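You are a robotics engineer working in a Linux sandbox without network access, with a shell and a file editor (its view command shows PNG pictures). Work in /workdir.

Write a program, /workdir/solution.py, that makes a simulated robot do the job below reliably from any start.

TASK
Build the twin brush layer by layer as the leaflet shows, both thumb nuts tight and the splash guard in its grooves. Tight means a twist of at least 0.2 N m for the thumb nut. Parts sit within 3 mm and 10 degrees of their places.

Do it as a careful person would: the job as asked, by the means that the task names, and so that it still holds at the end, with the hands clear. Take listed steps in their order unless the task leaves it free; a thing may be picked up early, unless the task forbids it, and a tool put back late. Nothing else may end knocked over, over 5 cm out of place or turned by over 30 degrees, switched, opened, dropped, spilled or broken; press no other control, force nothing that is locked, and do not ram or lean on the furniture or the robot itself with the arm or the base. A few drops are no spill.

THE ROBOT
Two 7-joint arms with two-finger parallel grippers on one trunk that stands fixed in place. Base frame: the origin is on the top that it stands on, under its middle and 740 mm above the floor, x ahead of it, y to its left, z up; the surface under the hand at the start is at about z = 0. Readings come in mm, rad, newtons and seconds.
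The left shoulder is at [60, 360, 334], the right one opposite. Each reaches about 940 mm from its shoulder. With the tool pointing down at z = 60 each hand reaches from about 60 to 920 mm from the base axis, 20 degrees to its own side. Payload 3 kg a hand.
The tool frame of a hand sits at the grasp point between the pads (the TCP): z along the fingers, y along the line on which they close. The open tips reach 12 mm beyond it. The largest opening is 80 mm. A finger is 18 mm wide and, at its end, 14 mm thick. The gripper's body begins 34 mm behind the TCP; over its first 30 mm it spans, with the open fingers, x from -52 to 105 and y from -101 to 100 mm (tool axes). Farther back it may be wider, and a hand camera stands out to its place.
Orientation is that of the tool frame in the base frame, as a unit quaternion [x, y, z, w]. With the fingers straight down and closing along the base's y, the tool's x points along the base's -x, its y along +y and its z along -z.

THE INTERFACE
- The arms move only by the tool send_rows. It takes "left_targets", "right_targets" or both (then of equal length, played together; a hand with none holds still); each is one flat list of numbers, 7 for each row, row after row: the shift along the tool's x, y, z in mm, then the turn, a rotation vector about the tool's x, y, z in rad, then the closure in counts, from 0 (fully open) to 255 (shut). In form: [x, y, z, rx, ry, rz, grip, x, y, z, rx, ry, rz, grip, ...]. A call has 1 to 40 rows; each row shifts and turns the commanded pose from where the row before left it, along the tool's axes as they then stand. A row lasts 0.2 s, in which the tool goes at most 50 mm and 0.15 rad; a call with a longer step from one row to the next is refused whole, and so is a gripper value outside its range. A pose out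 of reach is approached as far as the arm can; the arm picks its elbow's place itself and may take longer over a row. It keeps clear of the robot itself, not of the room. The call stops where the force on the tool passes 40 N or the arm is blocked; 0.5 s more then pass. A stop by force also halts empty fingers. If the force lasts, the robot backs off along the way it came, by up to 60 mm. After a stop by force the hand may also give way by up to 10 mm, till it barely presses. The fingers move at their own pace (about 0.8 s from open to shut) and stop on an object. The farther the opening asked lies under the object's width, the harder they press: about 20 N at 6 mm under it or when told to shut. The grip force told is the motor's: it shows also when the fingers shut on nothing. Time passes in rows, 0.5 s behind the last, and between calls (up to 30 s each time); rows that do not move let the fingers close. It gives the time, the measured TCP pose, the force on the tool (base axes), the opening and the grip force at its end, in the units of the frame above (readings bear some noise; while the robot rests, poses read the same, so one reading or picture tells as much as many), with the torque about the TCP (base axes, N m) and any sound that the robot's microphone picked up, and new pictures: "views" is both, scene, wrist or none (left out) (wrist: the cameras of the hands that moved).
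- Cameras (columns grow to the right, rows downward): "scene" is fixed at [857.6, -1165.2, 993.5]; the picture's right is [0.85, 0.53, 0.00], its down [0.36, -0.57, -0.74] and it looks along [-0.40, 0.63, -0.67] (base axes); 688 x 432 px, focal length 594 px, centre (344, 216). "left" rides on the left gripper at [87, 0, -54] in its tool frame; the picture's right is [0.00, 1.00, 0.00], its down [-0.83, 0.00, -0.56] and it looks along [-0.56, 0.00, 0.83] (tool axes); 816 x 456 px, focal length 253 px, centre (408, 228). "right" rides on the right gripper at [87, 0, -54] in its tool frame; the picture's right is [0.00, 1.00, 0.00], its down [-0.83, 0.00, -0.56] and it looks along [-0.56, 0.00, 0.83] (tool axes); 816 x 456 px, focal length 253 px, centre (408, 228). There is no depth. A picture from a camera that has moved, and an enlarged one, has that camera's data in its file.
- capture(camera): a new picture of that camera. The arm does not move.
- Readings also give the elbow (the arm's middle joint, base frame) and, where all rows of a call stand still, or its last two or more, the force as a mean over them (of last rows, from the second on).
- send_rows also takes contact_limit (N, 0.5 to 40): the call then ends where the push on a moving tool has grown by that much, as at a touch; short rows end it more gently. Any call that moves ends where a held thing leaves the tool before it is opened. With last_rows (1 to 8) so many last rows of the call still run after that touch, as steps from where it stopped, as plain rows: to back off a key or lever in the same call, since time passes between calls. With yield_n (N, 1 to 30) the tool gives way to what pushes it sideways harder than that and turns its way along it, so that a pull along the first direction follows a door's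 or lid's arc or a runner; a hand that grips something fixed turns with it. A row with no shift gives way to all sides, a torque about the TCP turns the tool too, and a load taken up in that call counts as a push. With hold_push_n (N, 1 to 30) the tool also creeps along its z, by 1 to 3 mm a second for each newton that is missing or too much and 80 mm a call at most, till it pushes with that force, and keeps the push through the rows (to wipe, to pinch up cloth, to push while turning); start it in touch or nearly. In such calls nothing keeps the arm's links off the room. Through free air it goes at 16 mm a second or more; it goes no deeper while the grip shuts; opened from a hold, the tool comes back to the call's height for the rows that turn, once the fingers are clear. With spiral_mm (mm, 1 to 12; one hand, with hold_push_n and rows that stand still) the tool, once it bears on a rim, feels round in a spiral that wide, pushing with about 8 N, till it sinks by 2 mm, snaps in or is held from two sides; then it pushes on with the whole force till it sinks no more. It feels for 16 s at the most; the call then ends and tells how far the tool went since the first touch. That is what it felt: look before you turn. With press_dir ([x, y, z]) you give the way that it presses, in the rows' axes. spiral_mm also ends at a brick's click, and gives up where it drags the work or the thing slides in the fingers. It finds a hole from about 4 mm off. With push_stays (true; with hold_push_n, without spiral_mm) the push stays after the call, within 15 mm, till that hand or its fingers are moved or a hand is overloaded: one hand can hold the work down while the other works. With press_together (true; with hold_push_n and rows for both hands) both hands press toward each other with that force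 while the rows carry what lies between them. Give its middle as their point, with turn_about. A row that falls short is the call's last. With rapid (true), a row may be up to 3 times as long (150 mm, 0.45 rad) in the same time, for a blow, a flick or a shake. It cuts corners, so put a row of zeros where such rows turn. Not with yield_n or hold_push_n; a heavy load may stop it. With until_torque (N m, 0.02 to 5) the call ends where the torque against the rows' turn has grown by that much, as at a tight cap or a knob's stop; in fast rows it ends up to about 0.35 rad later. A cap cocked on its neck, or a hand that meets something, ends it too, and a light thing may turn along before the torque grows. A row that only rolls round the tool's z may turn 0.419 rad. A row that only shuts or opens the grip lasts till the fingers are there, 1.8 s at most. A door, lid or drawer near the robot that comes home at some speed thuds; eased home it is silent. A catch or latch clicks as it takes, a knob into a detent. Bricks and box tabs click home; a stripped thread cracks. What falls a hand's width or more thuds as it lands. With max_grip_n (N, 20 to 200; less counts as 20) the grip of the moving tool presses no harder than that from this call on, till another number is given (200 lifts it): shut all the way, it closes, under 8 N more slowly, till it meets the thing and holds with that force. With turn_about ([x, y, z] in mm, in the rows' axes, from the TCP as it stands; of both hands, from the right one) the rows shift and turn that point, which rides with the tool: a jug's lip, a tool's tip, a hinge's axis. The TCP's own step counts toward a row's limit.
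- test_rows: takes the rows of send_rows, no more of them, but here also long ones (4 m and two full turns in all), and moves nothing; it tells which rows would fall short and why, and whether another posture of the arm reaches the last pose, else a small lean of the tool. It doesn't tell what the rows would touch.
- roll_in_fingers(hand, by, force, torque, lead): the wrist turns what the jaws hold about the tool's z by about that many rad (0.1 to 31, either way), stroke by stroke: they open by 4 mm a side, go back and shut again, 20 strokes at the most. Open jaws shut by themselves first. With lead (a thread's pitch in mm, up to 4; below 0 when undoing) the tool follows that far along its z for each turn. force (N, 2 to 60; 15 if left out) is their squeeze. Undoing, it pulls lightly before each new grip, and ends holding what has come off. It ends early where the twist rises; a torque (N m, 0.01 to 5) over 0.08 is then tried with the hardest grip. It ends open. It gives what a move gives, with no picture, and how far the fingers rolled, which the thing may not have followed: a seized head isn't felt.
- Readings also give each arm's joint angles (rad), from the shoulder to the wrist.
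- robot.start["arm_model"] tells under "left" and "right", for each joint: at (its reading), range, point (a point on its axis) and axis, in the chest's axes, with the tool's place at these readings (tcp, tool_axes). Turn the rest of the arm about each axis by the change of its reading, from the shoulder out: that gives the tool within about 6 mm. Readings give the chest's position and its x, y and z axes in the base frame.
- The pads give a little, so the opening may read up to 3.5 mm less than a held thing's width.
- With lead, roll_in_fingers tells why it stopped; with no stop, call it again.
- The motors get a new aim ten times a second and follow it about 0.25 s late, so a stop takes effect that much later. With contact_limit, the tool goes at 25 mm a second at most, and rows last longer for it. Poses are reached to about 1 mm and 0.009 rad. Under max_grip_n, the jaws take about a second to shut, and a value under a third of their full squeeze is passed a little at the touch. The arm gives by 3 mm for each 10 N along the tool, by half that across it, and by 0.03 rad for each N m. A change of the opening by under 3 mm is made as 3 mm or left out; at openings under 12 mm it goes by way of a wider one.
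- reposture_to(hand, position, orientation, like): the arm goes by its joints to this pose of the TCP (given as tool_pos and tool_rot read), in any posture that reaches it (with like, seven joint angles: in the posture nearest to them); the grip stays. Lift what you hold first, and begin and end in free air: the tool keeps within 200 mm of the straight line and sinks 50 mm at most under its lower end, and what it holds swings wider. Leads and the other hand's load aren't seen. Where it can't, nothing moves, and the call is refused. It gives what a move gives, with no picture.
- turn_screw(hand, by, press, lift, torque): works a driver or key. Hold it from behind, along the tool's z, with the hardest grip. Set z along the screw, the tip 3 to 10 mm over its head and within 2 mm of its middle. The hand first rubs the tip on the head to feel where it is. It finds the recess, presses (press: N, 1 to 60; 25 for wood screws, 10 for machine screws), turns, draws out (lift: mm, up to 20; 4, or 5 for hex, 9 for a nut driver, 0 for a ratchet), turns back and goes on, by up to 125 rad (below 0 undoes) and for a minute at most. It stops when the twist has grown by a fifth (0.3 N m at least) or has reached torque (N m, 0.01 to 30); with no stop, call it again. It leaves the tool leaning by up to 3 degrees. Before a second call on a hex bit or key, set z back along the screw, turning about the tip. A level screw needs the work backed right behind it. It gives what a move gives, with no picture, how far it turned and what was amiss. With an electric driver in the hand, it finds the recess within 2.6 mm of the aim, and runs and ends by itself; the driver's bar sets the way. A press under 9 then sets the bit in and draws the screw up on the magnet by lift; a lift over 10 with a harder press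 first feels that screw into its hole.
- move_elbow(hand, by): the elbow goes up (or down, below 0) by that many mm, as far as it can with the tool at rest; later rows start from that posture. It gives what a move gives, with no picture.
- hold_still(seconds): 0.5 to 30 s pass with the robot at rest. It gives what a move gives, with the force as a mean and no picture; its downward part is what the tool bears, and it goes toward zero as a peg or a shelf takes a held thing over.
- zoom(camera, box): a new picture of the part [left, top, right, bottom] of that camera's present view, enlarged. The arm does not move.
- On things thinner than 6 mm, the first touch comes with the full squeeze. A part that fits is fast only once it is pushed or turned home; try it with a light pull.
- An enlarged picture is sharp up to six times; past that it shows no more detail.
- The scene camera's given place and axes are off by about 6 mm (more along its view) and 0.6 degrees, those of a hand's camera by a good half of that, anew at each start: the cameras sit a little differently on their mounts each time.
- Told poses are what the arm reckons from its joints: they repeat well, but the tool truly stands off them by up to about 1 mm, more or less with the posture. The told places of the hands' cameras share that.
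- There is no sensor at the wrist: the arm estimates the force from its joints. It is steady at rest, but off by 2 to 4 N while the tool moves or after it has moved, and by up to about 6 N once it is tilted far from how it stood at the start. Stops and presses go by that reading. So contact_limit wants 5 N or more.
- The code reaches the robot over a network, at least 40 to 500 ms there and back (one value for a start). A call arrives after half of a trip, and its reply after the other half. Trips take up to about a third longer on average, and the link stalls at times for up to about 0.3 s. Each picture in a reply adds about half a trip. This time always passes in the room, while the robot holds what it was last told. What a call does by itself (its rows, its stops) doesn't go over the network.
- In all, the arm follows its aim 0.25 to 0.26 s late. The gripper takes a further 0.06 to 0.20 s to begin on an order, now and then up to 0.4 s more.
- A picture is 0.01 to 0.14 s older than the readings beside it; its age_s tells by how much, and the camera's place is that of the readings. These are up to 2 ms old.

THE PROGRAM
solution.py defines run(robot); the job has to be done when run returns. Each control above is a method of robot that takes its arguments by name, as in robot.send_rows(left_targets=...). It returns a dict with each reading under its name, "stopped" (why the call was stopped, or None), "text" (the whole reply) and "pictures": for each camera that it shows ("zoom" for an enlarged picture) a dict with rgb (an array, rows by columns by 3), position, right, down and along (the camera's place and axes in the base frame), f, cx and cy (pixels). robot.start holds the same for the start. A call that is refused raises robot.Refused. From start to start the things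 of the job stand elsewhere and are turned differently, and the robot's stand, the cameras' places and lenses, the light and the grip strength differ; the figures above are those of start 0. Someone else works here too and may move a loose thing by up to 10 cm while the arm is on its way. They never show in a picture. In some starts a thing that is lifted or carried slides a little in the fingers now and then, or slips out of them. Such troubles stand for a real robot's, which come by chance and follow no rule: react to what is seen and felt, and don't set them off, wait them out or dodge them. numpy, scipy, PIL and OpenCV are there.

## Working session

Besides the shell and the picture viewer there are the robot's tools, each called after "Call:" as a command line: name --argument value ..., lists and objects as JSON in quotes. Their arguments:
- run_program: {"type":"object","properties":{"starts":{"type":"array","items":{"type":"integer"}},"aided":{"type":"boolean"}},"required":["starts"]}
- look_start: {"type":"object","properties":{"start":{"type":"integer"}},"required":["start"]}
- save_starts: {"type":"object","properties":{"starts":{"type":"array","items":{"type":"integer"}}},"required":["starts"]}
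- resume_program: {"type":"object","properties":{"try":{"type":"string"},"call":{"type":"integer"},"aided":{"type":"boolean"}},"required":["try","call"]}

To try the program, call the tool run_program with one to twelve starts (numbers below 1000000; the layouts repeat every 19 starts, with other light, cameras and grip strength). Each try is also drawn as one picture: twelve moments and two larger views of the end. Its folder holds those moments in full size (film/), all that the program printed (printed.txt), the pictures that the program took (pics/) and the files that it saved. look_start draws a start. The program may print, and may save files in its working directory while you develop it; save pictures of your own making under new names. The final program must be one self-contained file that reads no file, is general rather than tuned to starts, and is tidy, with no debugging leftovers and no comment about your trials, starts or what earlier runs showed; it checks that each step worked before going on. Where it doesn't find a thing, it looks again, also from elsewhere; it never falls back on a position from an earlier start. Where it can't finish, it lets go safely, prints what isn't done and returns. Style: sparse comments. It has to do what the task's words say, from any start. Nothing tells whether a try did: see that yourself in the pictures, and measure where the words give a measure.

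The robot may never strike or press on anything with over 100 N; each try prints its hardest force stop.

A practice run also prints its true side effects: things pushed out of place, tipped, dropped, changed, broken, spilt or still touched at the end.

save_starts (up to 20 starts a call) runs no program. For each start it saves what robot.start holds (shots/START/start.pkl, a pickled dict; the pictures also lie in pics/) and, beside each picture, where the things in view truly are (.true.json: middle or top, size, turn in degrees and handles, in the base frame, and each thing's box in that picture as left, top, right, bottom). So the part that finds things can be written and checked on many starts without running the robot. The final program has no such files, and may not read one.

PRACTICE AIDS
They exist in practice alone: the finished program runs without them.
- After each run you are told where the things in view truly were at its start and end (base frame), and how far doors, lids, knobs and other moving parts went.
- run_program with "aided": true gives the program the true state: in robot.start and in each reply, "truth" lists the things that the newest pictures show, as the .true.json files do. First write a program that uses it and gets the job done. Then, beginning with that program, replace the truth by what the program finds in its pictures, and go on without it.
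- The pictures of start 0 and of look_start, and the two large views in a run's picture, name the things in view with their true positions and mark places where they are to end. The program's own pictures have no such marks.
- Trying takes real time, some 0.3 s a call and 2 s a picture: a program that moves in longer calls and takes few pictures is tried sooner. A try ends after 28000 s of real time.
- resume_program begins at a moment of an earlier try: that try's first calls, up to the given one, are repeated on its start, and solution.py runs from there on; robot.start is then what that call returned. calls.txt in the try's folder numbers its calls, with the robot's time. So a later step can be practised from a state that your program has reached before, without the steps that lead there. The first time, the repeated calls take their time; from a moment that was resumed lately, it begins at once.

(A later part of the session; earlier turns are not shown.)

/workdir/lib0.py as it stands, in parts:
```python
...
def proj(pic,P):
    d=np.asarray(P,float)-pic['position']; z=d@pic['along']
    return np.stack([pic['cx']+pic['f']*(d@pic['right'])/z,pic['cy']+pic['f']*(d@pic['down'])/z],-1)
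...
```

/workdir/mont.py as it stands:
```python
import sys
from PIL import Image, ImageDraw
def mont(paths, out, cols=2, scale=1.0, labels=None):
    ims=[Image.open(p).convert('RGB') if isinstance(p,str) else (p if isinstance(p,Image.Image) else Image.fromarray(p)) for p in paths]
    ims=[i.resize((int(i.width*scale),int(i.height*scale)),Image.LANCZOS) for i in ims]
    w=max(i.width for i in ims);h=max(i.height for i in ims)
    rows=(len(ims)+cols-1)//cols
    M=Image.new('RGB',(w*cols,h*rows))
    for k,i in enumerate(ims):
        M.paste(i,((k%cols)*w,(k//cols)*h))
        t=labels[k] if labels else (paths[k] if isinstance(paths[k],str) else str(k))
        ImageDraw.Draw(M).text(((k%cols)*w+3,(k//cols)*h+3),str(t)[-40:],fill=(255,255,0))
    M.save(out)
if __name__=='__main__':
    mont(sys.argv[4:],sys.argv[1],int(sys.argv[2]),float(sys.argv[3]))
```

```bash
cd /workdir; grep -v -e '^go' -e 'times;' runs/008*/printed.txt | cut -c1-400; cd runs/008*; python3 - <<'E'
import sys; sys.path.insert(0,'/workdir')
from lib0 import *
from mont import mont
from PIL import ImageDraw
ims=[]
for yaw in (180,270,90):
    p=pickle.load(open(f'hz{yaw}.pkl','rb')); P,R=pickle.load(open(f'pose{yaw}.pkl','rb'))
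    im=Image.fromarray(p['rgb']).resize((1632,912),Image.BICUBIC); d=ImageDraw.Draw(im)
    ax=0 if yaw==180 else 1
    for a in range(-120,121,20):
        for z in range(-200,21,20):
            q=np.zeros(3);q[ax]=a;q[2]=z;c=proj(p,P+R@q)*2
            d.ellipse([c[0]-2,c[1]-2,c[0]+2,c[1]+2],fill='red')
            if z==20: d.text(c+5,str(a),fill='yellow')
            if a==-120: d.text(c+5,str(z),fill='yellow')
    ims.append(im.rotate(0).crop((250,0,1382,912)))
mont(ims[:2],'/workdir/v/a.png',2,0.9)
mont(['bpre.png','bhz.png','blow.png','spre.png','shz.png','sdone.png'],'/workdir/v/b.png',3,0.8)
E
```

```text
real 28.39191246032715 26.9
{'stopped': 'stopped in row 2 (right hand): the force on the tool passed its limit at 41 N (the readings are from after the stop); the commanded pose is now the measured one', 'time': 33.0, 'right_ft_force': [0.5, -0.3, 2.5], 'right_opening': 65.8, 'right_finger_force': 3.0} ["right joints allow a turn about the tool's z of: [2.967, -4.363]", 'stops so far: 2, the hardest at 41 N', 'stopped in row
{'stopped': None, 'time': 36.9, 'right_ft_force': [0.2, -0.3, 0.2], 'right_opening': 0.0, 'right_finger_force': 24.3} ["right joints allow a turn about the tool's z of: [2.094, -4.363]", 'stops so far: 2, the hardest at 41 N']
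{'stopped': "stopped in row 2 (right hand): the force on the tool changed by as much as was asked; the commanded pose now lies on the row's line, as far along as the tool got", 'time': 39.8, 'right_ft_force': [0.0, 0.2, -0.5], 'right_opening': 0.0, 'right_finger_force': 0.2} ["right joints allow a turn about the tool's z of: [2.094, -4.363]", 'stops so far: 3, the hardest at 41 N', "stopped in row
{'stopped': None, 'time': 41.9, 'right_ft_force': [-0.8, 0.2, -1.0], 'right_opening': 80.1, 'right_finger_force': 0.1} ["right joints allow a turn about the tool's z of: [2.094, -4.363]", 'stops so far: 3, the hardest at 41 N']
{'stopped': None, 'time': 42.9, 'right_ft_force': [0.4, 0.6, -0.6], 'right_opening': 80.1, 'right_finger_force': 0.0} ["right joints allow a turn about the tool's z of: [2.094, -4.363]", 'stops so far: 3, the hardest at 41 N']
[]
{'stopped': None, 'time': 50.5, 'right_ft_force': [0.2, 0.1, -0.2], 'right_opening': 0.0, 'right_finger_force': 21.9} ["right joints allow a turn about the tool's z of: [3.491, -3.665]", 'stops so far: 3, the hardest at 41 N']
{'stopped': None, 'time': 55.0, 'right_ft_force': [2.1, 0.5, -1.1], 'right_opening': 0.0, 'right_finger_force': 22.0} ["right joints allow a turn about the tool's z of: [1.92, -4.538]", 'stops so far: 3, the hardest at 41 N']
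{'stopped': "stopped in row 2 (right hand): the force on the tool changed by as much as was asked; the commanded pose now lies on the row's line, as far along as the tool got", 'time': 58.0, 'right_ft_force': [-5.0, -1.2, 11.4], 'right_opening': 0.0, 'right_finger_force': 0.1} ["right joints allow a turn about the tool's z of: [1.92, -4.538]", 'stops so far: 4, the hardest at 59 N', "stopped in ro
{'stopped': None, 'time': 60.0, 'right_ft_force': [-0.4, 0.5, -0.2], 'right_opening': 80.1, 'right_finger_force': 0.0} ["right joints allow a turn about the tool's z of: [1.92, -4.538]", 'stops so far: 4, the hardest at 59 N']
{'stopped': None, 'time': 61.0, 'right_ft_force': [0.7, -0.5, -1.4], 'right_opening': 80.1, 'right_finger_force': 0.0} ["right joints allow a turn about the tool's z of: [1.92, -4.538]", 'stops so far: 4, the hardest at 59 N']
[]
real 80.95506572723389 61.0
```

View /workdir/v/a.png

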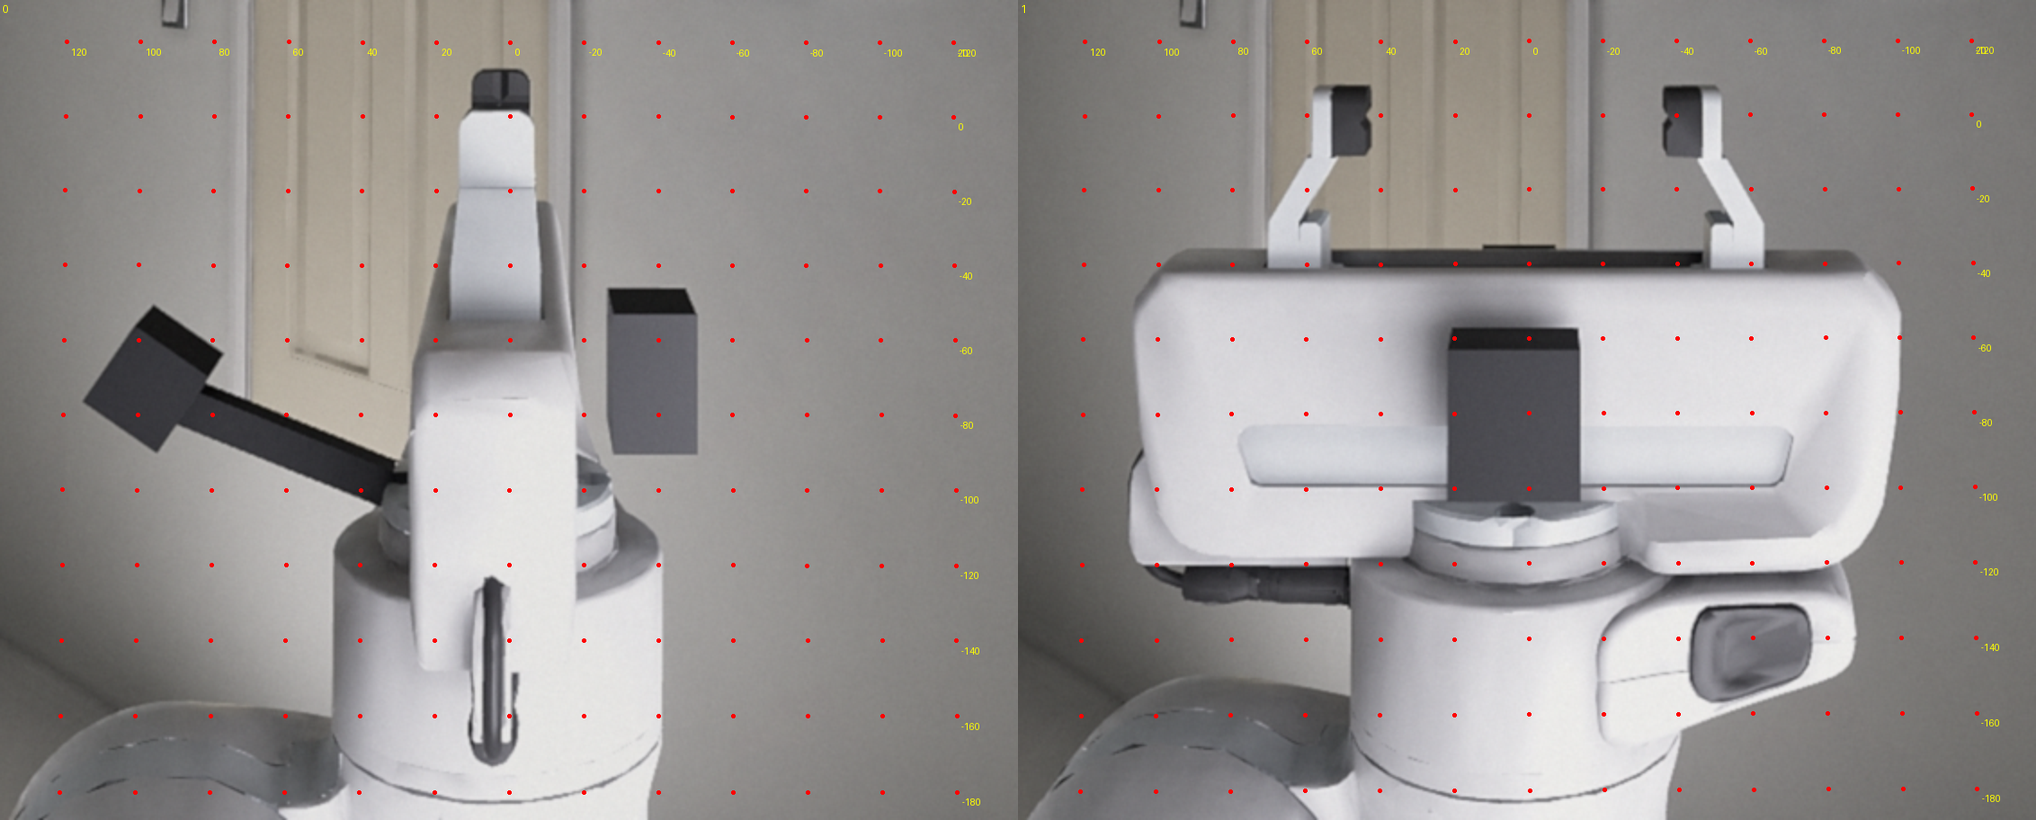

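View /workdir/v/b.png

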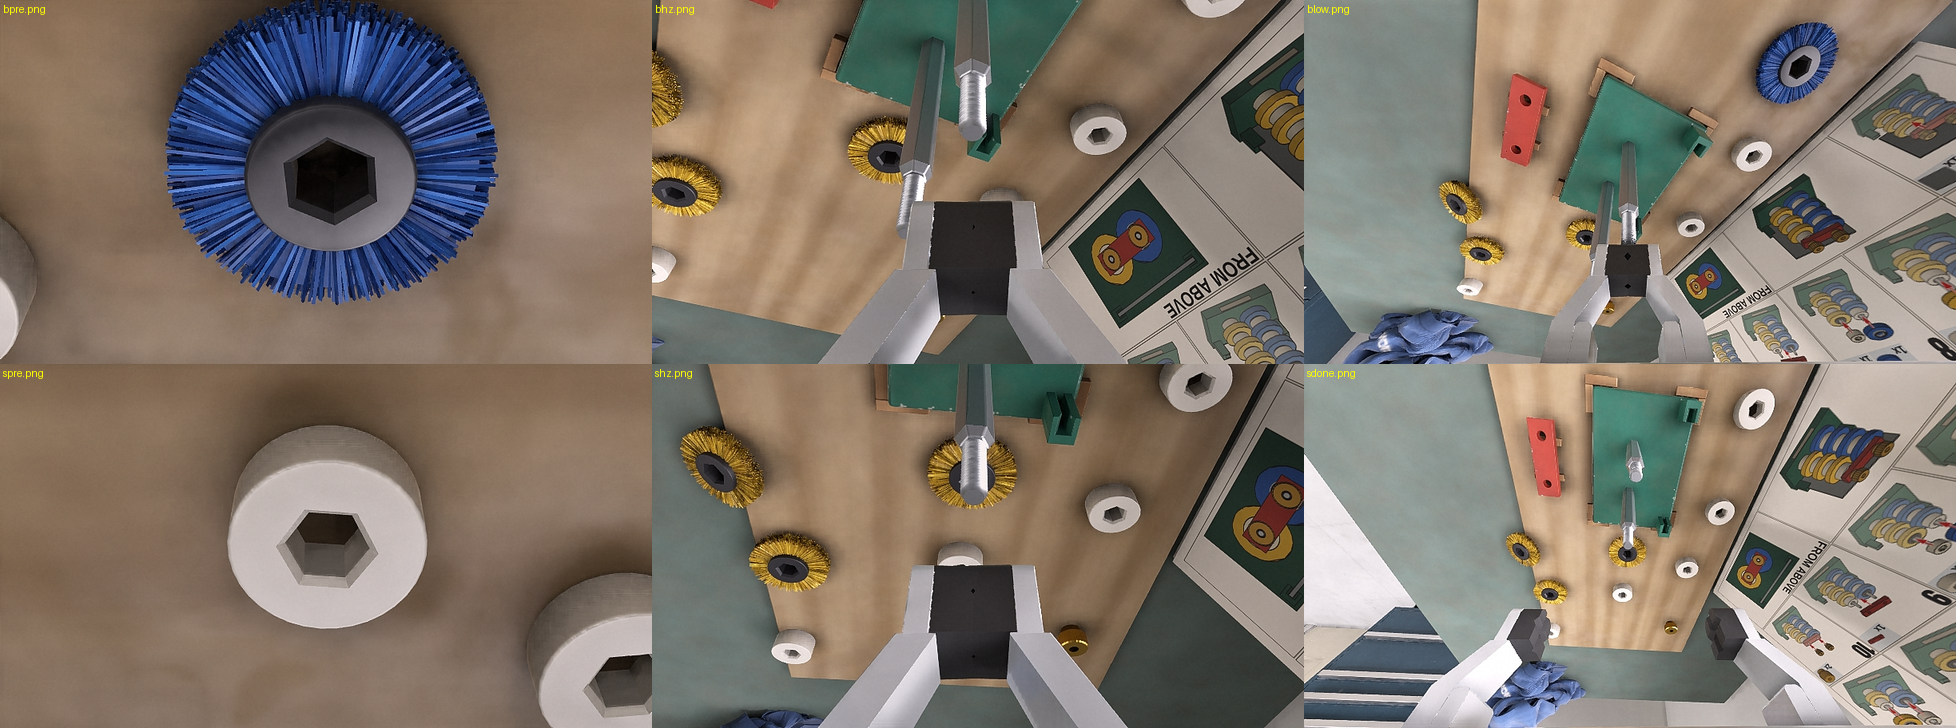

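```bash
mkdir -p /workdir/src && cd /workdir/src && cat > a_head.py <<'E'
"""Builds the twin brush: seven layers on two hex shafts, bridge bar, two thumb nuts, splash guard.

Lengths are in mm, poses are 4x4 matrices in the robot's base frame.
"""
import itertools

import cv2
import numpy as np
from scipy.optimize import least_squares
from scipy.spatial.transform import Rotation

E
cat > b_geom.py <<'E'
# ---------------------------------------------------------------- geometry

def pose(position=(0, 0, 0), rotvec=(0, 0, 0)):
    T = np.eye(4)
    T[:3, :3] = Rotation.from_rotvec(np.array(rotvec, float)).as_matrix()
    T[:3, 3] = position
    return T


def level(position, yaw=0.0):
    return pose(position, (0, 0, yaw))


def shifted(T, by):
    return pose(by) @ T


def raised_to(T, z):
    return shifted(T, (0, 0, z - T[2, 3]))


def apply(T, points):
    return np.asarray(points, float) @ T[:3, :3].T + T[:3, 3]


def inverse(T):
    return np.linalg.inv(T)


def unit(v):
    return v / np.maximum(np.linalg.norm(v, axis=-1, keepdims=True), 1e-9)


def wrap(angle, period=2 * np.pi):
    return (angle + period / 2) % period - period / 2


def heading(v):
    return np.arctan2(v[1], v[0])


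def gap(a, b):
    """Level distance between two points."""
    return float(np.hypot(a[0] - b[0], a[1] - b[1]))


def rotvec_of(T):
    return Rotation.from_matrix(T[:3, :3]).as_rotvec()


def swing(a, b):
    """The shortest rotation vector from direction a to direction b."""
    axis = np.cross(a, b)
    return unit(axis) * np.arctan2(np.linalg.norm(axis), np.dot(a, b))


def tilt_of(T):
    return float(np.arccos(np.clip(T[2, 2], -1, 1)))


def hand_pose(position, yaw, tilt=(0, 0, 0)):
    """Fingers down, the camera's side towards yaw, then tilted about the base axes."""
    return pose(position, tilt) @ level((0, 0, 0), yaw) @ pose(rotvec=(np.pi, 0, 0))


def yaw_and_tilt(T):
    tilt = swing(-UP, T[:3, 2])
    return heading(Rotation.from_rotvec(-tilt).apply(T[:3, 0].copy())), tilt


def grid(*spans, step):
    axes = [np.linspace(a, b, int(np.ceil((b - a) / step)) + 1) for a, b in spans]
    return np.stack(np.meshgrid(*axes, indexing='ij'), -1).reshape(-1, len(spans))


def ring_points(radius, z, count):
    a = np.arange(count) * 2 * np.pi / count
    return np.c_[radius * np.cos(a), radius * np.sin(a), np.full(count, z)]


def column(radius, bottom, top, step=5.0):
    count = int(max(8, 2 * np.pi * radius / step))
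    wall = [ring_points(radius, z, count) for (z,) in grid((bottom, top), step=step)]
    lid = [ring_points(r, top, count) for r in np.arange(0, radius, 7.0)]
    return np.vstack(wall + lid)


E
cat > c_arm.py <<'E'
# ---------------------------------------------------------------- arms

class Trouble(Exception):
    """A step went wrong."""


class View:
    """A picture with the pose of the camera that took it."""

    def __init__(self, picture, correction=np.eye(4)):
        self.rgb = np.asarray(picture['rgb'])
        self.told = np.eye(4)
        self.told[:3] = np.c_[picture['right'], picture['down'], picture['along'], picture['position']]
        self.told[:3, :3] = Rotation.from_matrix(self.told[:3, :3]).as_matrix()
        self.camera = self.told @ correction
        self.f, self.centre = float(picture['f']), np.array([picture['cx'], picture['cy']], float) - 0.5
        self.size = np.array(self.rgb.shape[1::-1])

    @property
    def eye(self):
        return self.camera[:3, 3]

    def depth(self, points):
        return (np.asarray(points, float) - self.eye) @ self.camera[:3, 2]

    def project(self, points):
        q = (np.asarray(points, float) - self.eye) @ self.camera[:3, :3]
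        return self.centre + self.f * q[..., :2] / np.maximum(q[..., 2:], 1e-3)

    def shows(self, points, border=2):
        px = self.project(points)
        return (self.depth(points) > 1) & np.all((px >= border) & (px < self.size - border), -1)


class Arm:
    def __init__(self, robot, name, shared):
        self.robot, self.name, self.shared = robot, name, shared
        start = robot.start
        self.shoulder = np.add(start['chest position'], start['arm_model'][name]['point'][0])
        self.easy_roll = np.pi / 4 if name == 'right' else -np.pi / 4
        self.aim = self.pose
        self.mount = inverse(self.pose) @ View(start['pictures'][name]).told
        self.correction = np.eye(4)
        self.calibrated = False
        self.width = FULL_OPENING

    def read(self, key):
        return np.array(self.shared['readings'][f'{self.name}_{key}'], float)

    @property
    def pose(self):
        T = pose(self.read('tool_pos'))
        T[:3, :3] = Rotation.from_quat(self.read('tool_rot')).as_matrix()
        return T

    @property
    def opening(self):
        return float(self.read('opening'))

    def roll(self, T):
        """The hand's turn away from the middle of the wrist's range."""
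        return wrap(yaw_and_tilt(T)[0] - np.pi - heading(T[:3, 3] - self.shoulder) - self.easy_roll)

    def fold(self, T):
        """Distance from the shoulder to the wrist joint."""
        z = T[:3, 2]
        back = T[:3, 3] - WRIST_BACK * z - self.shoulder
        along = back @ z
        return float(np.hypot(along, np.linalg.norm(back - along * z) - WRIST_ASIDE))

    def path(self, goals, step, turn):
        """Poses through the goals, rolling the way that stays within the wrist's range."""
        poses, here = [], self.aim
        for goal in goals:
            (yaw, tilt), (end_yaw, end_tilt) = yaw_and_tilt(here), yaw_and_tilt(goal)
            a, b = here[:3, 3], goal[:3, 3]
            by = self.roll(goal) - self.roll(here) + wrap(heading(b - self.shoulder) - heading(a - self.shoulder))
            angle = np.hypot(by, np.linalg.norm(end_tilt - tilt))
            count = int(max(1, np.ceil(np.linalg.norm(b - a) / step), np.ceil(angle / turn)))
            for k in np.arange(1, count + 1) / count:
                poses.append(hand_pose(a + k * (b - a), yaw + k * by, tilt + k * (end_tilt - tilt)))
            here = goal
        return poses

    def rows(self, poses):
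        grip = float(round(255 * (1 - np.clip(self.width / FULL_OPENING, 0, 1))))
        steps = [inverse(a) @ b for a, b in zip([self.aim] + poses, poses)]
        return {f'{self.name}_targets': [float(x) for s in steps for x in (*s[:3, 3], *rotvec_of(s), grip)]}

    def reaches(self, *goals):
        try:
            reply = self.robot.test_rows(**self.rows(self.path(goals, 400, 0.7)))
        except self.robot.Refused:
            return False
        return 'short' not in reply['text']

    def note(self, reply, aim=None):
        """Takes over the readings and keeps track of the commanded pose, which the arm follows within 1 mm."""
        self.shared['readings'] = reply
        miss = inverse(self.aim if aim is None else aim) @ self.pose
        off = np.linalg.norm(miss[:3, 3]) > 3 or np.linalg.norm(rotvec_of(miss)) > 0.03
        if aim is None or reply['stopped'] or off:
            self.aim = self.pose
        else:
            self.aim = aim @ pose(0.25 * miss[:3, 3], 0.25 * rotvec_of(miss))
        return not reply['stopped'] and not off

    def move(self, *goals, step=45.0, turn=0.13, **options):
        """True if the hand got there without a stop."""
        poses = self.path(goals, step, turn)
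        for k in range(0, len(poses), 40):
            part = poses[k:k + 40]
            if not self.note(self.robot.send_rows(**self.rows(part), **options), part[-1]):
                return False
        return True

    def go(self, *goals, **options):
        if not self.move(*goals, **options):
            raise Trouble(f'the {self.name} arm did not get where it was sent')

    def settle(self, goal, tolerance=0.45):
        """Works off the joints' friction till the hand stands at the goal."""
        for _ in range(5):
            miss = inverse(goal) @ self.pose
            if np.linalg.norm(miss[:2, 3]) < tolerance and np.linalg.norm(rotvec_of(miss)) < 0.008:
                return
            self.go(goal @ pose((0, 0, -1.5)), goal @ pose(-0.4 * miss[:3, 3], -0.4 * rotvec_of(miss)))

    def grip(self, width):
        self.width = width
        self.note(self.robot.send_rows(**self.rows([self.aim])), self.aim)

    def raise_elbow(self):
        if abs(self.read('joint angles')[2]) > 0.7:
            try:
                self.note(self.robot.move_elbow(hand=self.name, by=200), self.aim)
            except self.robot.Refused:
                pass

    def tool_in(self, view):
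        return view.told @ inverse(self.mount)

    def look(self):
        return View(self.robot.capture(camera=self.name)['pictures'][self.name], self.correction)

    def zoom(self, points):
        """An enlarged picture that holds these points."""
        whole = View(self.robot.start['pictures'][self.name])
        whole.camera = self.pose @ self.mount @ self.correction
        px = np.clip(whole.project(points), 0, whole.size)
        size = np.clip(np.max(np.ptp(px, axis=0) / whole.size), 1 / 6, 1) * whole.size
        corner = np.clip((px.min(0) + px.max(0) - size) / 2, 0, whole.size - size)
        box = [int(round(x)) for x in (*corner, *(corner + size))]
        return View(self.robot.zoom(camera=self.name, box=box)['pictures']['zoom'], self.correction)


E
cat > a_const.py <<'E'
UP = np.array([0.0, 0.0, 1.0])
FULL_OPENING = 80.0
WRIST_BACK, WRIST_ASIDE = 207.0, 88.0
TRAVEL_Z = 195.0


E
cat > dev_collect.py <<'E'
import pickle, time
def run(robot):
    shared={'readings':robot.start}; t0=time.time()
    L,R=Arm(robot,'left',shared),Arm(robot,'right',shared)
    truth=robot.start['truth']
    bar=[t for t in truth if t['name']=='bridge bar'][0]
    B=level((bar['centre'][0]+70.9,bar['centre'][1]+70.9,0),np.radians(-45))
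    data={}
    def keep(name,v): data[name]=v.__dict__
    def at(u,v,z,yaw): return hand_pose(apply(B,(u,v,z)),np.radians(yaw-45))
    def mv(a,*g):
        if not a.move(*g): print('short',g[-1][:3,3].round(),a.shared['readings']['stopped'])
    mv(L,raised_to(L.pose,400),hand_pose((280,260,420),np.pi))
    mv(R,raised_to(R.pose,330))
    for n,q in dict(A=(150,-20,330,180),D=(0,-20,330,270),B=(-150,0,330,0),C=(-280,150,330,0)).items():
        mv(R,at(*q)); keep('survey'+n,R.look())
    allt={}
    G=[t for t in truth if t['name']=='splash guard']
    gc=np.array(G[0]['centre']) if G else apply(B,(-305,100,59))
    gp=apply(level(gc,np.radians(-45)),grid((-75,75),(-10,10),(-55,55),step=200))
    mv(R,hand_pose(gc+[-40,-40,150],np.radians(225))); keep('guard0',R.zoom(gp))
    mv(R,hand_pose(gc+[0,0,130],np.radians(135))); keep('guard1',R.zoom(gp))
    mv(R,at(0,0,210,270)); R.raise_elbow()
    bp=apply(B,np.vstack([grid((-85,85),(-55,70),(20,20),step=200),grid((-35,35),(-8,8),(150,150),step=200)]))
    for n,y in enumerate((270,180,0,60)):
        mv(R,at(0,0,210,y)); keep('base%d'%n,R.zoom(bp))
    mv(R,at(0,0,290,0)); keep('base4',R.zoom(bp))
    T=at(0,10,210,270)@pose(rotvec=(0,0.4,0)); mv(R,T); keep('base5',R.zoom(bp))
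    mv(R,at(0,-100,195,270)); keep('bar0',R.zoom(apply(B,grid((-50,50),(-125,-75),(25,25),step=200))))
    truth=robot.capture(camera='scene')['truth']
    mv(R,at(0,0,210,270))
    things=[t for t in truth if t['name'][:3] in('blu','yel','spa','thu')]
    things.sort(key=lambda t:-(t['tilt']>0)-2*(t['name'][0]=='t')-1.5*(gap(t['centre'],gc)<110))
    things=sorted(things[:7],key=lambda t:t['centre'][0]-t['centre'][1])
    for i,t in enumerate(things):
        c=np.array(t['centre']); d=c-R.shoulder; d[2]=0; r=np.linalg.norm(d)
        p=c+unit(d)*max(0,310-r); 
        if np.hypot(*p[:2])<150: p[0]=160
        T=hand_pose((p[0],p[1],165),heading(d)+np.pi+(0.5 if i%2 else 0))
        if not R.reaches(T): continue
        mv(R,T); keep('part%d'%i,R.zoom(c+grid((-42,42),(-42,42),(5,5),step=100))); data['part%d'%i]['truth']=t
    data['truth']=truth; data['B']=B
    pickle.dump(data,open('data.pkl','wb'))
    print('real',time.time()-t0,shared['readings']['time'])
E
cat a_head.py a_const.py b_geom.py c_arm.py dev_collect.py > ../solution.py
```

```text
(no output)
```

Call:
run_program --starts '[1,4,5,9,13,16]' --aided true

```text
start 1: the program ran to its end; ended at 60 s after 52 calls; force stops 0; side effects: none; picture: runs/009_start1/film.png
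truly, at the start (base frame, mm): blue brush ring middle [283.0, -425.0, 10.0], turned 37.0 degrees; spacer middle [691.0, -337.0, 14.0], turned -66.0 degrees; yellow brush ring middle [393.0, -464.0, 16.0], turned -134.0 degrees; spacer middle [265.0, -177.0, 16.0], turned 88.0 degrees; blue brush ring middle [449.0, -168.0, 16.0], turned 43.0 degrees; spacer middle [477.0, -368.0, 16.0], turned 39.0 degrees; yellow brush ring middle [592.0, -384.0, 16.0], turned -12.0 degrees; spacer middle [203.0, -43.0, 16.0], turned 28.0 degrees; blue brush ring middle [100.0, -232.0, 11.0], turned 105.0 degrees; spacer middle [497.0, -244.0, 16.0], turned -119.0 degrees; yellow brush ring middle [489.0, -489.0, 16.0], turned 46.0 degrees; blue brush ring middle [281.0, 46.0, 16.0], turned -145.0 degrees; spacer middle [607.0, -645.0, 16.0], turned -168.0 degrees; bridge bar middle [322.0, -357.0, 21.0], turned -45.0 degrees; splash guard middle [247.0, 0.0, 59.0], turned -45.0 degrees; thumb nut middle [135.0, 40.0, 18.0], turned 163.0 degrees
truly, at the end (base frame, mm): spacer middle [691.0, -337.0, 14.0], turned -66.0 degrees; yellow brush ring middle [393.0, -464.0, 16.0], turned -134.0 degrees; spacer middle [265.0, -177.0, 16.0], turned 88.0 degrees; blue brush ring middle [449.0, -168.0, 16.0], turned 43.0 degrees; spacer middle [477.0, -368.0, 16.0], turned 39.0 degrees; yellow brush ring middle [592.0, -384.0, 16.0], turned -12.0 degrees; spacer middle [203.0, -43.0, 16.0], turned 28.0 degrees; blue brush ring middle [100.0, -232.0, 11.0], turned 105.0 degrees; spacer middle [497.0, -244.0, 16.0], turned -119.0 degrees; yellow brush ring middle [489.0, -489.0, 16.0], turned 46.0 degrees; spacer middle [168.0, -163.0, 16.0], turned -144.0 degrees; blue brush ring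 middle [281.0, 46.0, 16.0], turned -145.0 degrees; spacer middle [607.0, -645.0, 16.0], turned -168.0 degrees; bridge bar middle [322.0, -357.0, 21.0], turned -45.0 degrees; splash guard middle [247.0, 0.0, 59.0], turned -45.0 degrees; thumb nut middle [135.0, 40.0, 18.0], turned 163.0 degrees
real 76.88556170463562 59.8

start 4: the program ran to its end; ended at 70 s after 52 calls; force stops 0; side effects: none; picture: runs/009_start4/film.png
truly, at the start (base frame, mm): blue brush ring middle [203.0, -193.0, 16.0], turned 90.0 degrees; spacer middle [626.0, -404.0, 16.0], turned 176.0 degrees; yellow brush ring middle [441.0, -570.0, 7.0], turned 141.0 degrees; spacer middle [438.0, -59.0, 16.0], turned 157.0 degrees; blue brush ring middle [339.0, -134.0, 16.0], turned -23.0 degrees; spacer middle [590.0, -226.0, 16.0], turned 152.0 degrees; yellow brush ring middle [544.0, -340.0, 16.0], turned -12.0 degrees; spacer middle [244.0, -23.0, 16.0], turned -72.0 degrees; blue brush ring middle [270.0, -341.0, 10.0], turned 111.0 degrees; spacer middle [667.0, -346.0, 16.0], turned -167.0 degrees; yellow brush ring middle [544.0, -474.0, 16.0], turned 10.0 degrees; spacer middle [78.0, -126.0, 13.0], turned -173.0 degrees; blue brush ring middle [327.0, 95.0, 15.0], turned 128.0 degrees; spacer middle [624.0, -514.0, 16.0], turned -106.0 degrees; bridge bar middle [357.0, -322.0, 21.0], turned -45.0 degrees; splash guard middle [283.0, 35.0, 59.0], turned -45.0 degrees
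truly, at the end (base frame, mm): blue brush ring middle [203.0, -193.0, 16.0], turned 90.0 degrees; spacer middle [626.0, -404.0, 16.0], turned 176.0 degrees; yellow brush ring middle [441.0, -570.0, 7.0], turned 141.0 degrees; spacer middle [438.0, -59.0, 16.0], turned 157.0 degrees; blue brush ring middle [339.0, -134.0, 16.0], turned -23.0 degrees; spacer middle [590.0, -226.0, 16.0], turned 152.0 degrees; yellow brush ring middle [544.0, -340.0, 16.0], turned -12.0 degrees; spacer middle [244.0, -23.0, 16.0], turned -72.0 degrees; blue brush ring middle [270.0, -341.0, 10.0], turned 111.0 degrees; spacer middle [667.0, -346.0, 16.0], turned -167.0 degrees; yellow brush ring middle [544.0, -474.0, 16.0], turned 10.0 degrees; spacer middle [78.0, -126.0, 13.0], turned -173.0 degrees; blue brush ring middle [327.0, 95.0, 15.0], turned 128.0 degrees; spacer middle [624.0, -514.0, 16.0], turned -106.0 degrees; bridge bar middle [357.0, -322.0, 21.0], turned -45.0 degrees; splash guard middle [283.0, 35.0, 59.0], turned -45.0 degrees
real 81.90254735946655 69.5

start 5: the program ran to its end; ended at 66 s after 52 calls; force stops 0; side effects: none; picture: runs/009_start5/film.png
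truly, at the start (base frame, mm): blue brush ring middle [450.0, -405.0, 16.0], turned -42.0 degrees; spacer middle [596.0, -405.0, 16.0], turned -45.0 degrees; yellow brush ring middle [438.0, -546.0, 7.0], turned -110.0 degrees; spacer middle [462.0, -134.0, 16.0], turned -19.0 degrees; blue brush ring middle [390.0, -74.0, 16.0], turned 148.0 degrees; spacer middle [513.0, -164.0, 16.0], turned -42.0 degrees; yellow brush ring middle [520.0, -356.0, 16.0], turned 18.0 degrees; spacer middle [322.0, 53.0, 16.0], turned 9.0 degrees; blue brush ring middle [248.0, -257.0, 16.0], turned 66.0 degrees; spacer middle [609.0, -289.0, 16.0], turned 123.0 degrees; yellow brush ring middle [477.0, -640.0, 7.0], turned 150.0 degrees; spacer middle [126.0, -40.0, 16.0], turned -113.0 degrees; blue brush ring middle [260.0, -109.0, 16.0], turned -22.0 degrees; spacer middle [694.0, -568.0, 16.0], turned -41.0 degrees; bridge bar middle [357.0, -322.0, 21.0], turned -45.0 degrees; splash guard middle [283.0, 35.0, 59.0], turned -45.0 degrees
truly, at the end (base frame, mm): blue brush ring middle [450.0, -405.0, 16.0], turned -42.0 degrees; spacer middle [596.0, -405.0, 16.0], turned -45.0 degrees; yellow brush ring middle [438.0, -546.0, 7.0], turned -110.0 degrees; spacer middle [462.0, -134.0, 16.0], turned -19.0 degrees; blue brush ring middle [390.0, -74.0, 16.0], turned 148.0 degrees; spacer middle [513.0, -164.0, 16.0], turned -42.0 degrees; yellow brush ring middle [520.0, -356.0, 16.0], turned 18.0 degrees; blue brush ring middle [248.0, -257.0, 16.0], turned 66.0 degrees; spacer middle [609.0, -289.0, 16.0], turned 123.0 degrees; yellow brush ring middle [477.0, -640.0, 7.0], turned 150.0 degrees; spacer middle [694.0, -568.0, 16.0], turned -41.0 degrees; bridge bar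 middle [357.0, -322.0, 21.0], turned -45.0 degrees; splash guard middle [283.0, 35.0, 59.0], turned -45.0 degrees; thumb nut middle [751.0, -436.0, 18.0], turned 3.0 degrees; twin brush base middle [433.0, -245.0, 77.0], turned -45.0 degrees; twin brush kit board middle [435.0, -244.0, 12.0], turned -45.0 degrees
real 77.14343237876892 66.2

start 9: the program ran to its end; ended at 84 s after 52 calls; force stops 0; side effects: none; picture: runs/009_start9/film.png
truly, at the start (base frame, mm): blue brush ring middle [248.0, -294.0, 14.0], turned -82.0 degrees; spacer middle [628.0, -402.0, 16.0], turned 132.0 degrees; yellow brush ring middle [307.0, -488.0, 7.0], turned 132.0 degrees; spacer middle [503.0, -156.0, 16.0], turned -40.0 degrees; blue brush ring middle [339.0, -134.0, 16.0], turned -23.0 degrees; spacer middle [599.0, -306.0, 16.0], turned 20.0 degrees; yellow brush ring middle [521.0, -353.0, 16.0], turned -150.0 degrees; spacer middle [323.0, 57.0, 16.0], turned 80.0 degrees; blue brush ring middle [149.0, -172.0, 16.0], turned -158.0 degrees; spacer middle [676.0, -342.0, 16.0], turned 162.0 degrees; yellow brush ring middle [395.0, -602.0, 7.0], turned 22.0 degrees; spacer middle [231.0, -137.0, 16.0], turned 42.0 degrees; blue brush ring middle [247.0, -14.0, 16.0], turned 62.0 degrees; spacer middle [549.0, -440.0, 16.0], turned -22.0 degrees; bridge bar middle [357.0, -322.0, 21.0], turned -45.0 degrees; splash guard middle [283.0, 35.0, 59.0], turned -45.0 degrees
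truly, at the end (base frame, mm): blue brush ring middle [248.0, -294.0, 14.0], turned -82.0 degrees; spacer middle [628.0, -402.0, 16.0], turned 132.0 degrees; spacer middle [503.0, -156.0, 16.0], turned -40.0 degrees; blue brush ring middle [339.0, -134.0, 16.0], turned -23.0 degrees; spacer middle [599.0, -306.0, 16.0], turned 20.0 degrees; yellow brush ring middle [521.0, -353.0, 16.0], turned -150.0 degrees; spacer middle [323.0, 57.0, 16.0], turned 80.0 degrees; blue brush ring middle [149.0, -172.0, 16.0], turned -158.0 degrees; spacer middle [676.0, -342.0, 16.0], turned 162.0 degrees; spacer middle [231.0, -137.0, 16.0], turned 42.0 degrees; blue brush ring middle [247.0, -14.0, 16.0], turned 62.0 degrees; spacer middle [549.0, -440.0, 16.0], turned -22.0 degrees; bridge bar middle [357.0, -322.0, 21.0], turned -45.0 degrees; splash guard middle [283.0, 35.0, 59.0], turned -45.0 degrees; thumb nut middle [141.0, 54.0, 18.0], turned 171.0 degrees; thumb nut middle [754.0, -463.0, 18.0], turned -48.0 degrees
real 87.70649361610413 83.0

start 13: the program ran to its end; ended at 81 s after 52 calls; force stops 0; side effects: none; picture: runs/009_start13/film.png
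truly, at the start (base frame, mm): blue brush ring middle [90.0, -202.0, 7.0], turned 46.0 degrees; spacer middle [596.0, -405.0, 16.0], turned -45.0 degrees; yellow brush ring middle [248.0, -206.0, 16.0], turned -71.0 degrees; spacer middle [414.0, -88.0, 16.0], turned -28.0 degrees; blue brush ring middle [339.0, -134.0, 16.0], turned -23.0 degrees; spacer middle [559.0, -209.0, 16.0], turned -122.0 degrees; yellow brush ring middle [544.0, -339.0, 16.0], turned -12.0 degrees; spacer middle [368.0, -42.0, 16.0], turned 6.0 degrees; blue brush ring middle [264.0, -420.0, 7.0], turned 92.0 degrees; spacer middle [471.0, -119.0, 16.0], turned -85.0 degrees; yellow brush ring middle [461.0, -504.0, 15.0], turned -135.0 degrees; blue brush ring middle [220.0, -39.0, 16.0], turned 26.0 degrees; spacer middle [664.0, -615.0, 14.0], turned -112.0 degrees; bridge bar middle [357.0, -322.0, 21.0], turned -45.0 degrees; splash guard middle [283.0, 35.0, 59.0], turned -45.0 degrees; thumb nut middle [142.0, 4.0, 18.0], turned -154.0 degrees
truly, at the end (base frame, mm): blue brush ring middle [90.0, -202.0, 7.0], turned 46.0 degrees; spacer middle [596.0, -405.0, 16.0], turned -45.0 degrees; yellow brush ring middle [248.0, -206.0, 16.0], turned -71.0 degrees; blue brush ring middle [339.0, -134.0, 16.0], turned -23.0 degrees; spacer middle [559.0, -209.0, 16.0], turned -122.0 degrees; yellow brush ring middle [544.0, -339.0, 16.0], turned -12.0 degrees; blue brush ring middle [264.0, -420.0, 7.0], turned 92.0 degrees; spacer middle [471.0, -119.0, 16.0], turned -85.0 degrees; yellow brush ring middle [461.0, -504.0, 15.0], turned -135.0 degrees; spacer middle [115.0, -75.0, 16.0], turned -57.0 degrees; blue brush ring middle [220.0, -39.0, 16.0], turned 26.0 degrees; spacer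 middle [664.0, -615.0, 14.0], turned -112.0 degrees; bridge bar middle [357.0, -322.0, 21.0], turned -45.0 degrees; splash guard middle [283.0, 35.0, 59.0], turned -45.0 degrees; thumb nut middle [142.0, 4.0, 18.0], turned -154.0 degrees; thumb nut middle [697.0, -448.0, 18.0], turned -71.0 degrees
real 91.42616009712219 80.6

start 16: the program ran to its end; ended at 62 s after 52 calls; force stops 0; side effects: none; picture: runs/009_start16/film.png
truly, at the start (base frame, mm): blue brush ring middle [216.0, -262.0, 14.0], turned -146.0 degrees; spacer middle [549.0, -174.0, 16.0], turned 59.0 degrees; yellow brush ring middle [412.0, -388.0, 16.0], turned 47.0 degrees; spacer middle [437.0, -62.0, 16.0], turned 107.0 degrees; blue brush ring middle [339.0, -134.0, 16.0], turned -23.0 degrees; spacer middle [648.0, -355.0, 16.0], turned 157.0 degrees; yellow brush ring middle [571.0, -314.0, 16.0], turned 177.0 degrees; blue brush ring middle [104.0, -164.0, 11.0], turned -149.0 degrees; spacer middle [484.0, -119.0, 16.0], turned -179.0 degrees; yellow brush ring middle [440.0, -496.0, 12.0], turned 60.0 degrees; spacer middle [136.0, -27.0, 16.0], turned 60.0 degrees; blue brush ring middle [206.0, -62.0, 16.0], turned 91.0 degrees; spacer middle [623.0, -558.0, 16.0], turned -137.0 degrees; bridge bar middle [357.0, -322.0, 21.0], turned -45.0 degrees; splash guard middle [283.0, 35.0, 59.0], turned -45.0 degrees; thumb nut middle [191.0, 69.0, 18.0], turned 153.0 degrees
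truly, at the end (base frame, mm): blue brush ring middle [216.0, -262.0, 14.0], turned -146.0 degrees; spacer middle [549.0, -174.0, 16.0], turned 59.0 degrees; yellow brush ring middle [412.0, -388.0, 16.0], turned 47.0 degrees; spacer middle [437.0, -62.0, 16.0], turned 107.0 degrees; blue brush ring middle [339.0, -134.0, 16.0], turned -23.0 degrees; spacer middle [648.0, -355.0, 16.0], turned 157.0 degrees; yellow brush ring middle [571.0, -314.0, 16.0], turned 177.0 degrees; blue brush ring middle [104.0, -164.0, 11.0], turned -149.0 degrees; spacer middle [484.0, -119.0, 16.0], turned -179.0 degrees; yellow brush ring middle [440.0, -496.0, 12.0], turned 60.0 degrees; spacer middle [136.0, -27.0, 16.0], turned 60.0 degrees; blue brush ring middle [206.0, -62.0, 16.0], turned 91.0 degrees; spacer middle [623.0, -558.0, 16.0], turned -137.0 degrees; bridge bar middle [357.0, -322.0, 21.0], turned -45.0 degrees; splash guard middle [283.0, 35.0, 59.0], turned -45.0 degrees; thumb nut middle [191.0, 69.0, 18.0], turned 153.0 degrees
real 74.73387813568115 62.1
```

```bash
cd /workdir; ls runs
```

```text
002_start2
003_start2
004_start2
005_start2
006_start2
007_start17
008_start17
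009_start1
009_start13
009_start16
009_start4
009_start5
009_start9
```

```bash
cd /workdir; cat > dv.py <<'E'
import pickle,glob,sys,numpy as np
sys.path.insert(0,'/workdir')
from mont import mont
import os
SRC='/workdir/src/'
def load_src(*names):
    g={}
    exec(compile(''.join(open(SRC+n).read() for n in names),'core','exec'),g); return g
def datasets(pat='runs/*/data.pkl'):
    for f in sorted(glob.glob('/workdir/'+pat)): yield f.split('/')[-2],pickle.load(open(f,'rb'))
def mkview(View,d):
    v=View.__new__(View); v.__dict__.update(d); return v
E
python3 - <<'E'
from dv import *
ims=[];im2=[]
for n,d in datasets():
    if n[-2:] in ('t1','t5','t9','13'): ims+=[d['survey'+k]['rgb'] for k in 'ABC']
    im2+=[d[k]['rgb'] for k in ('base0','base1','guard0','guard1')]
mont(ims,'v/a.png',3,0.8); mont(im2,'v/b.png',4,0.6)
E
```

```text
(no output)
```

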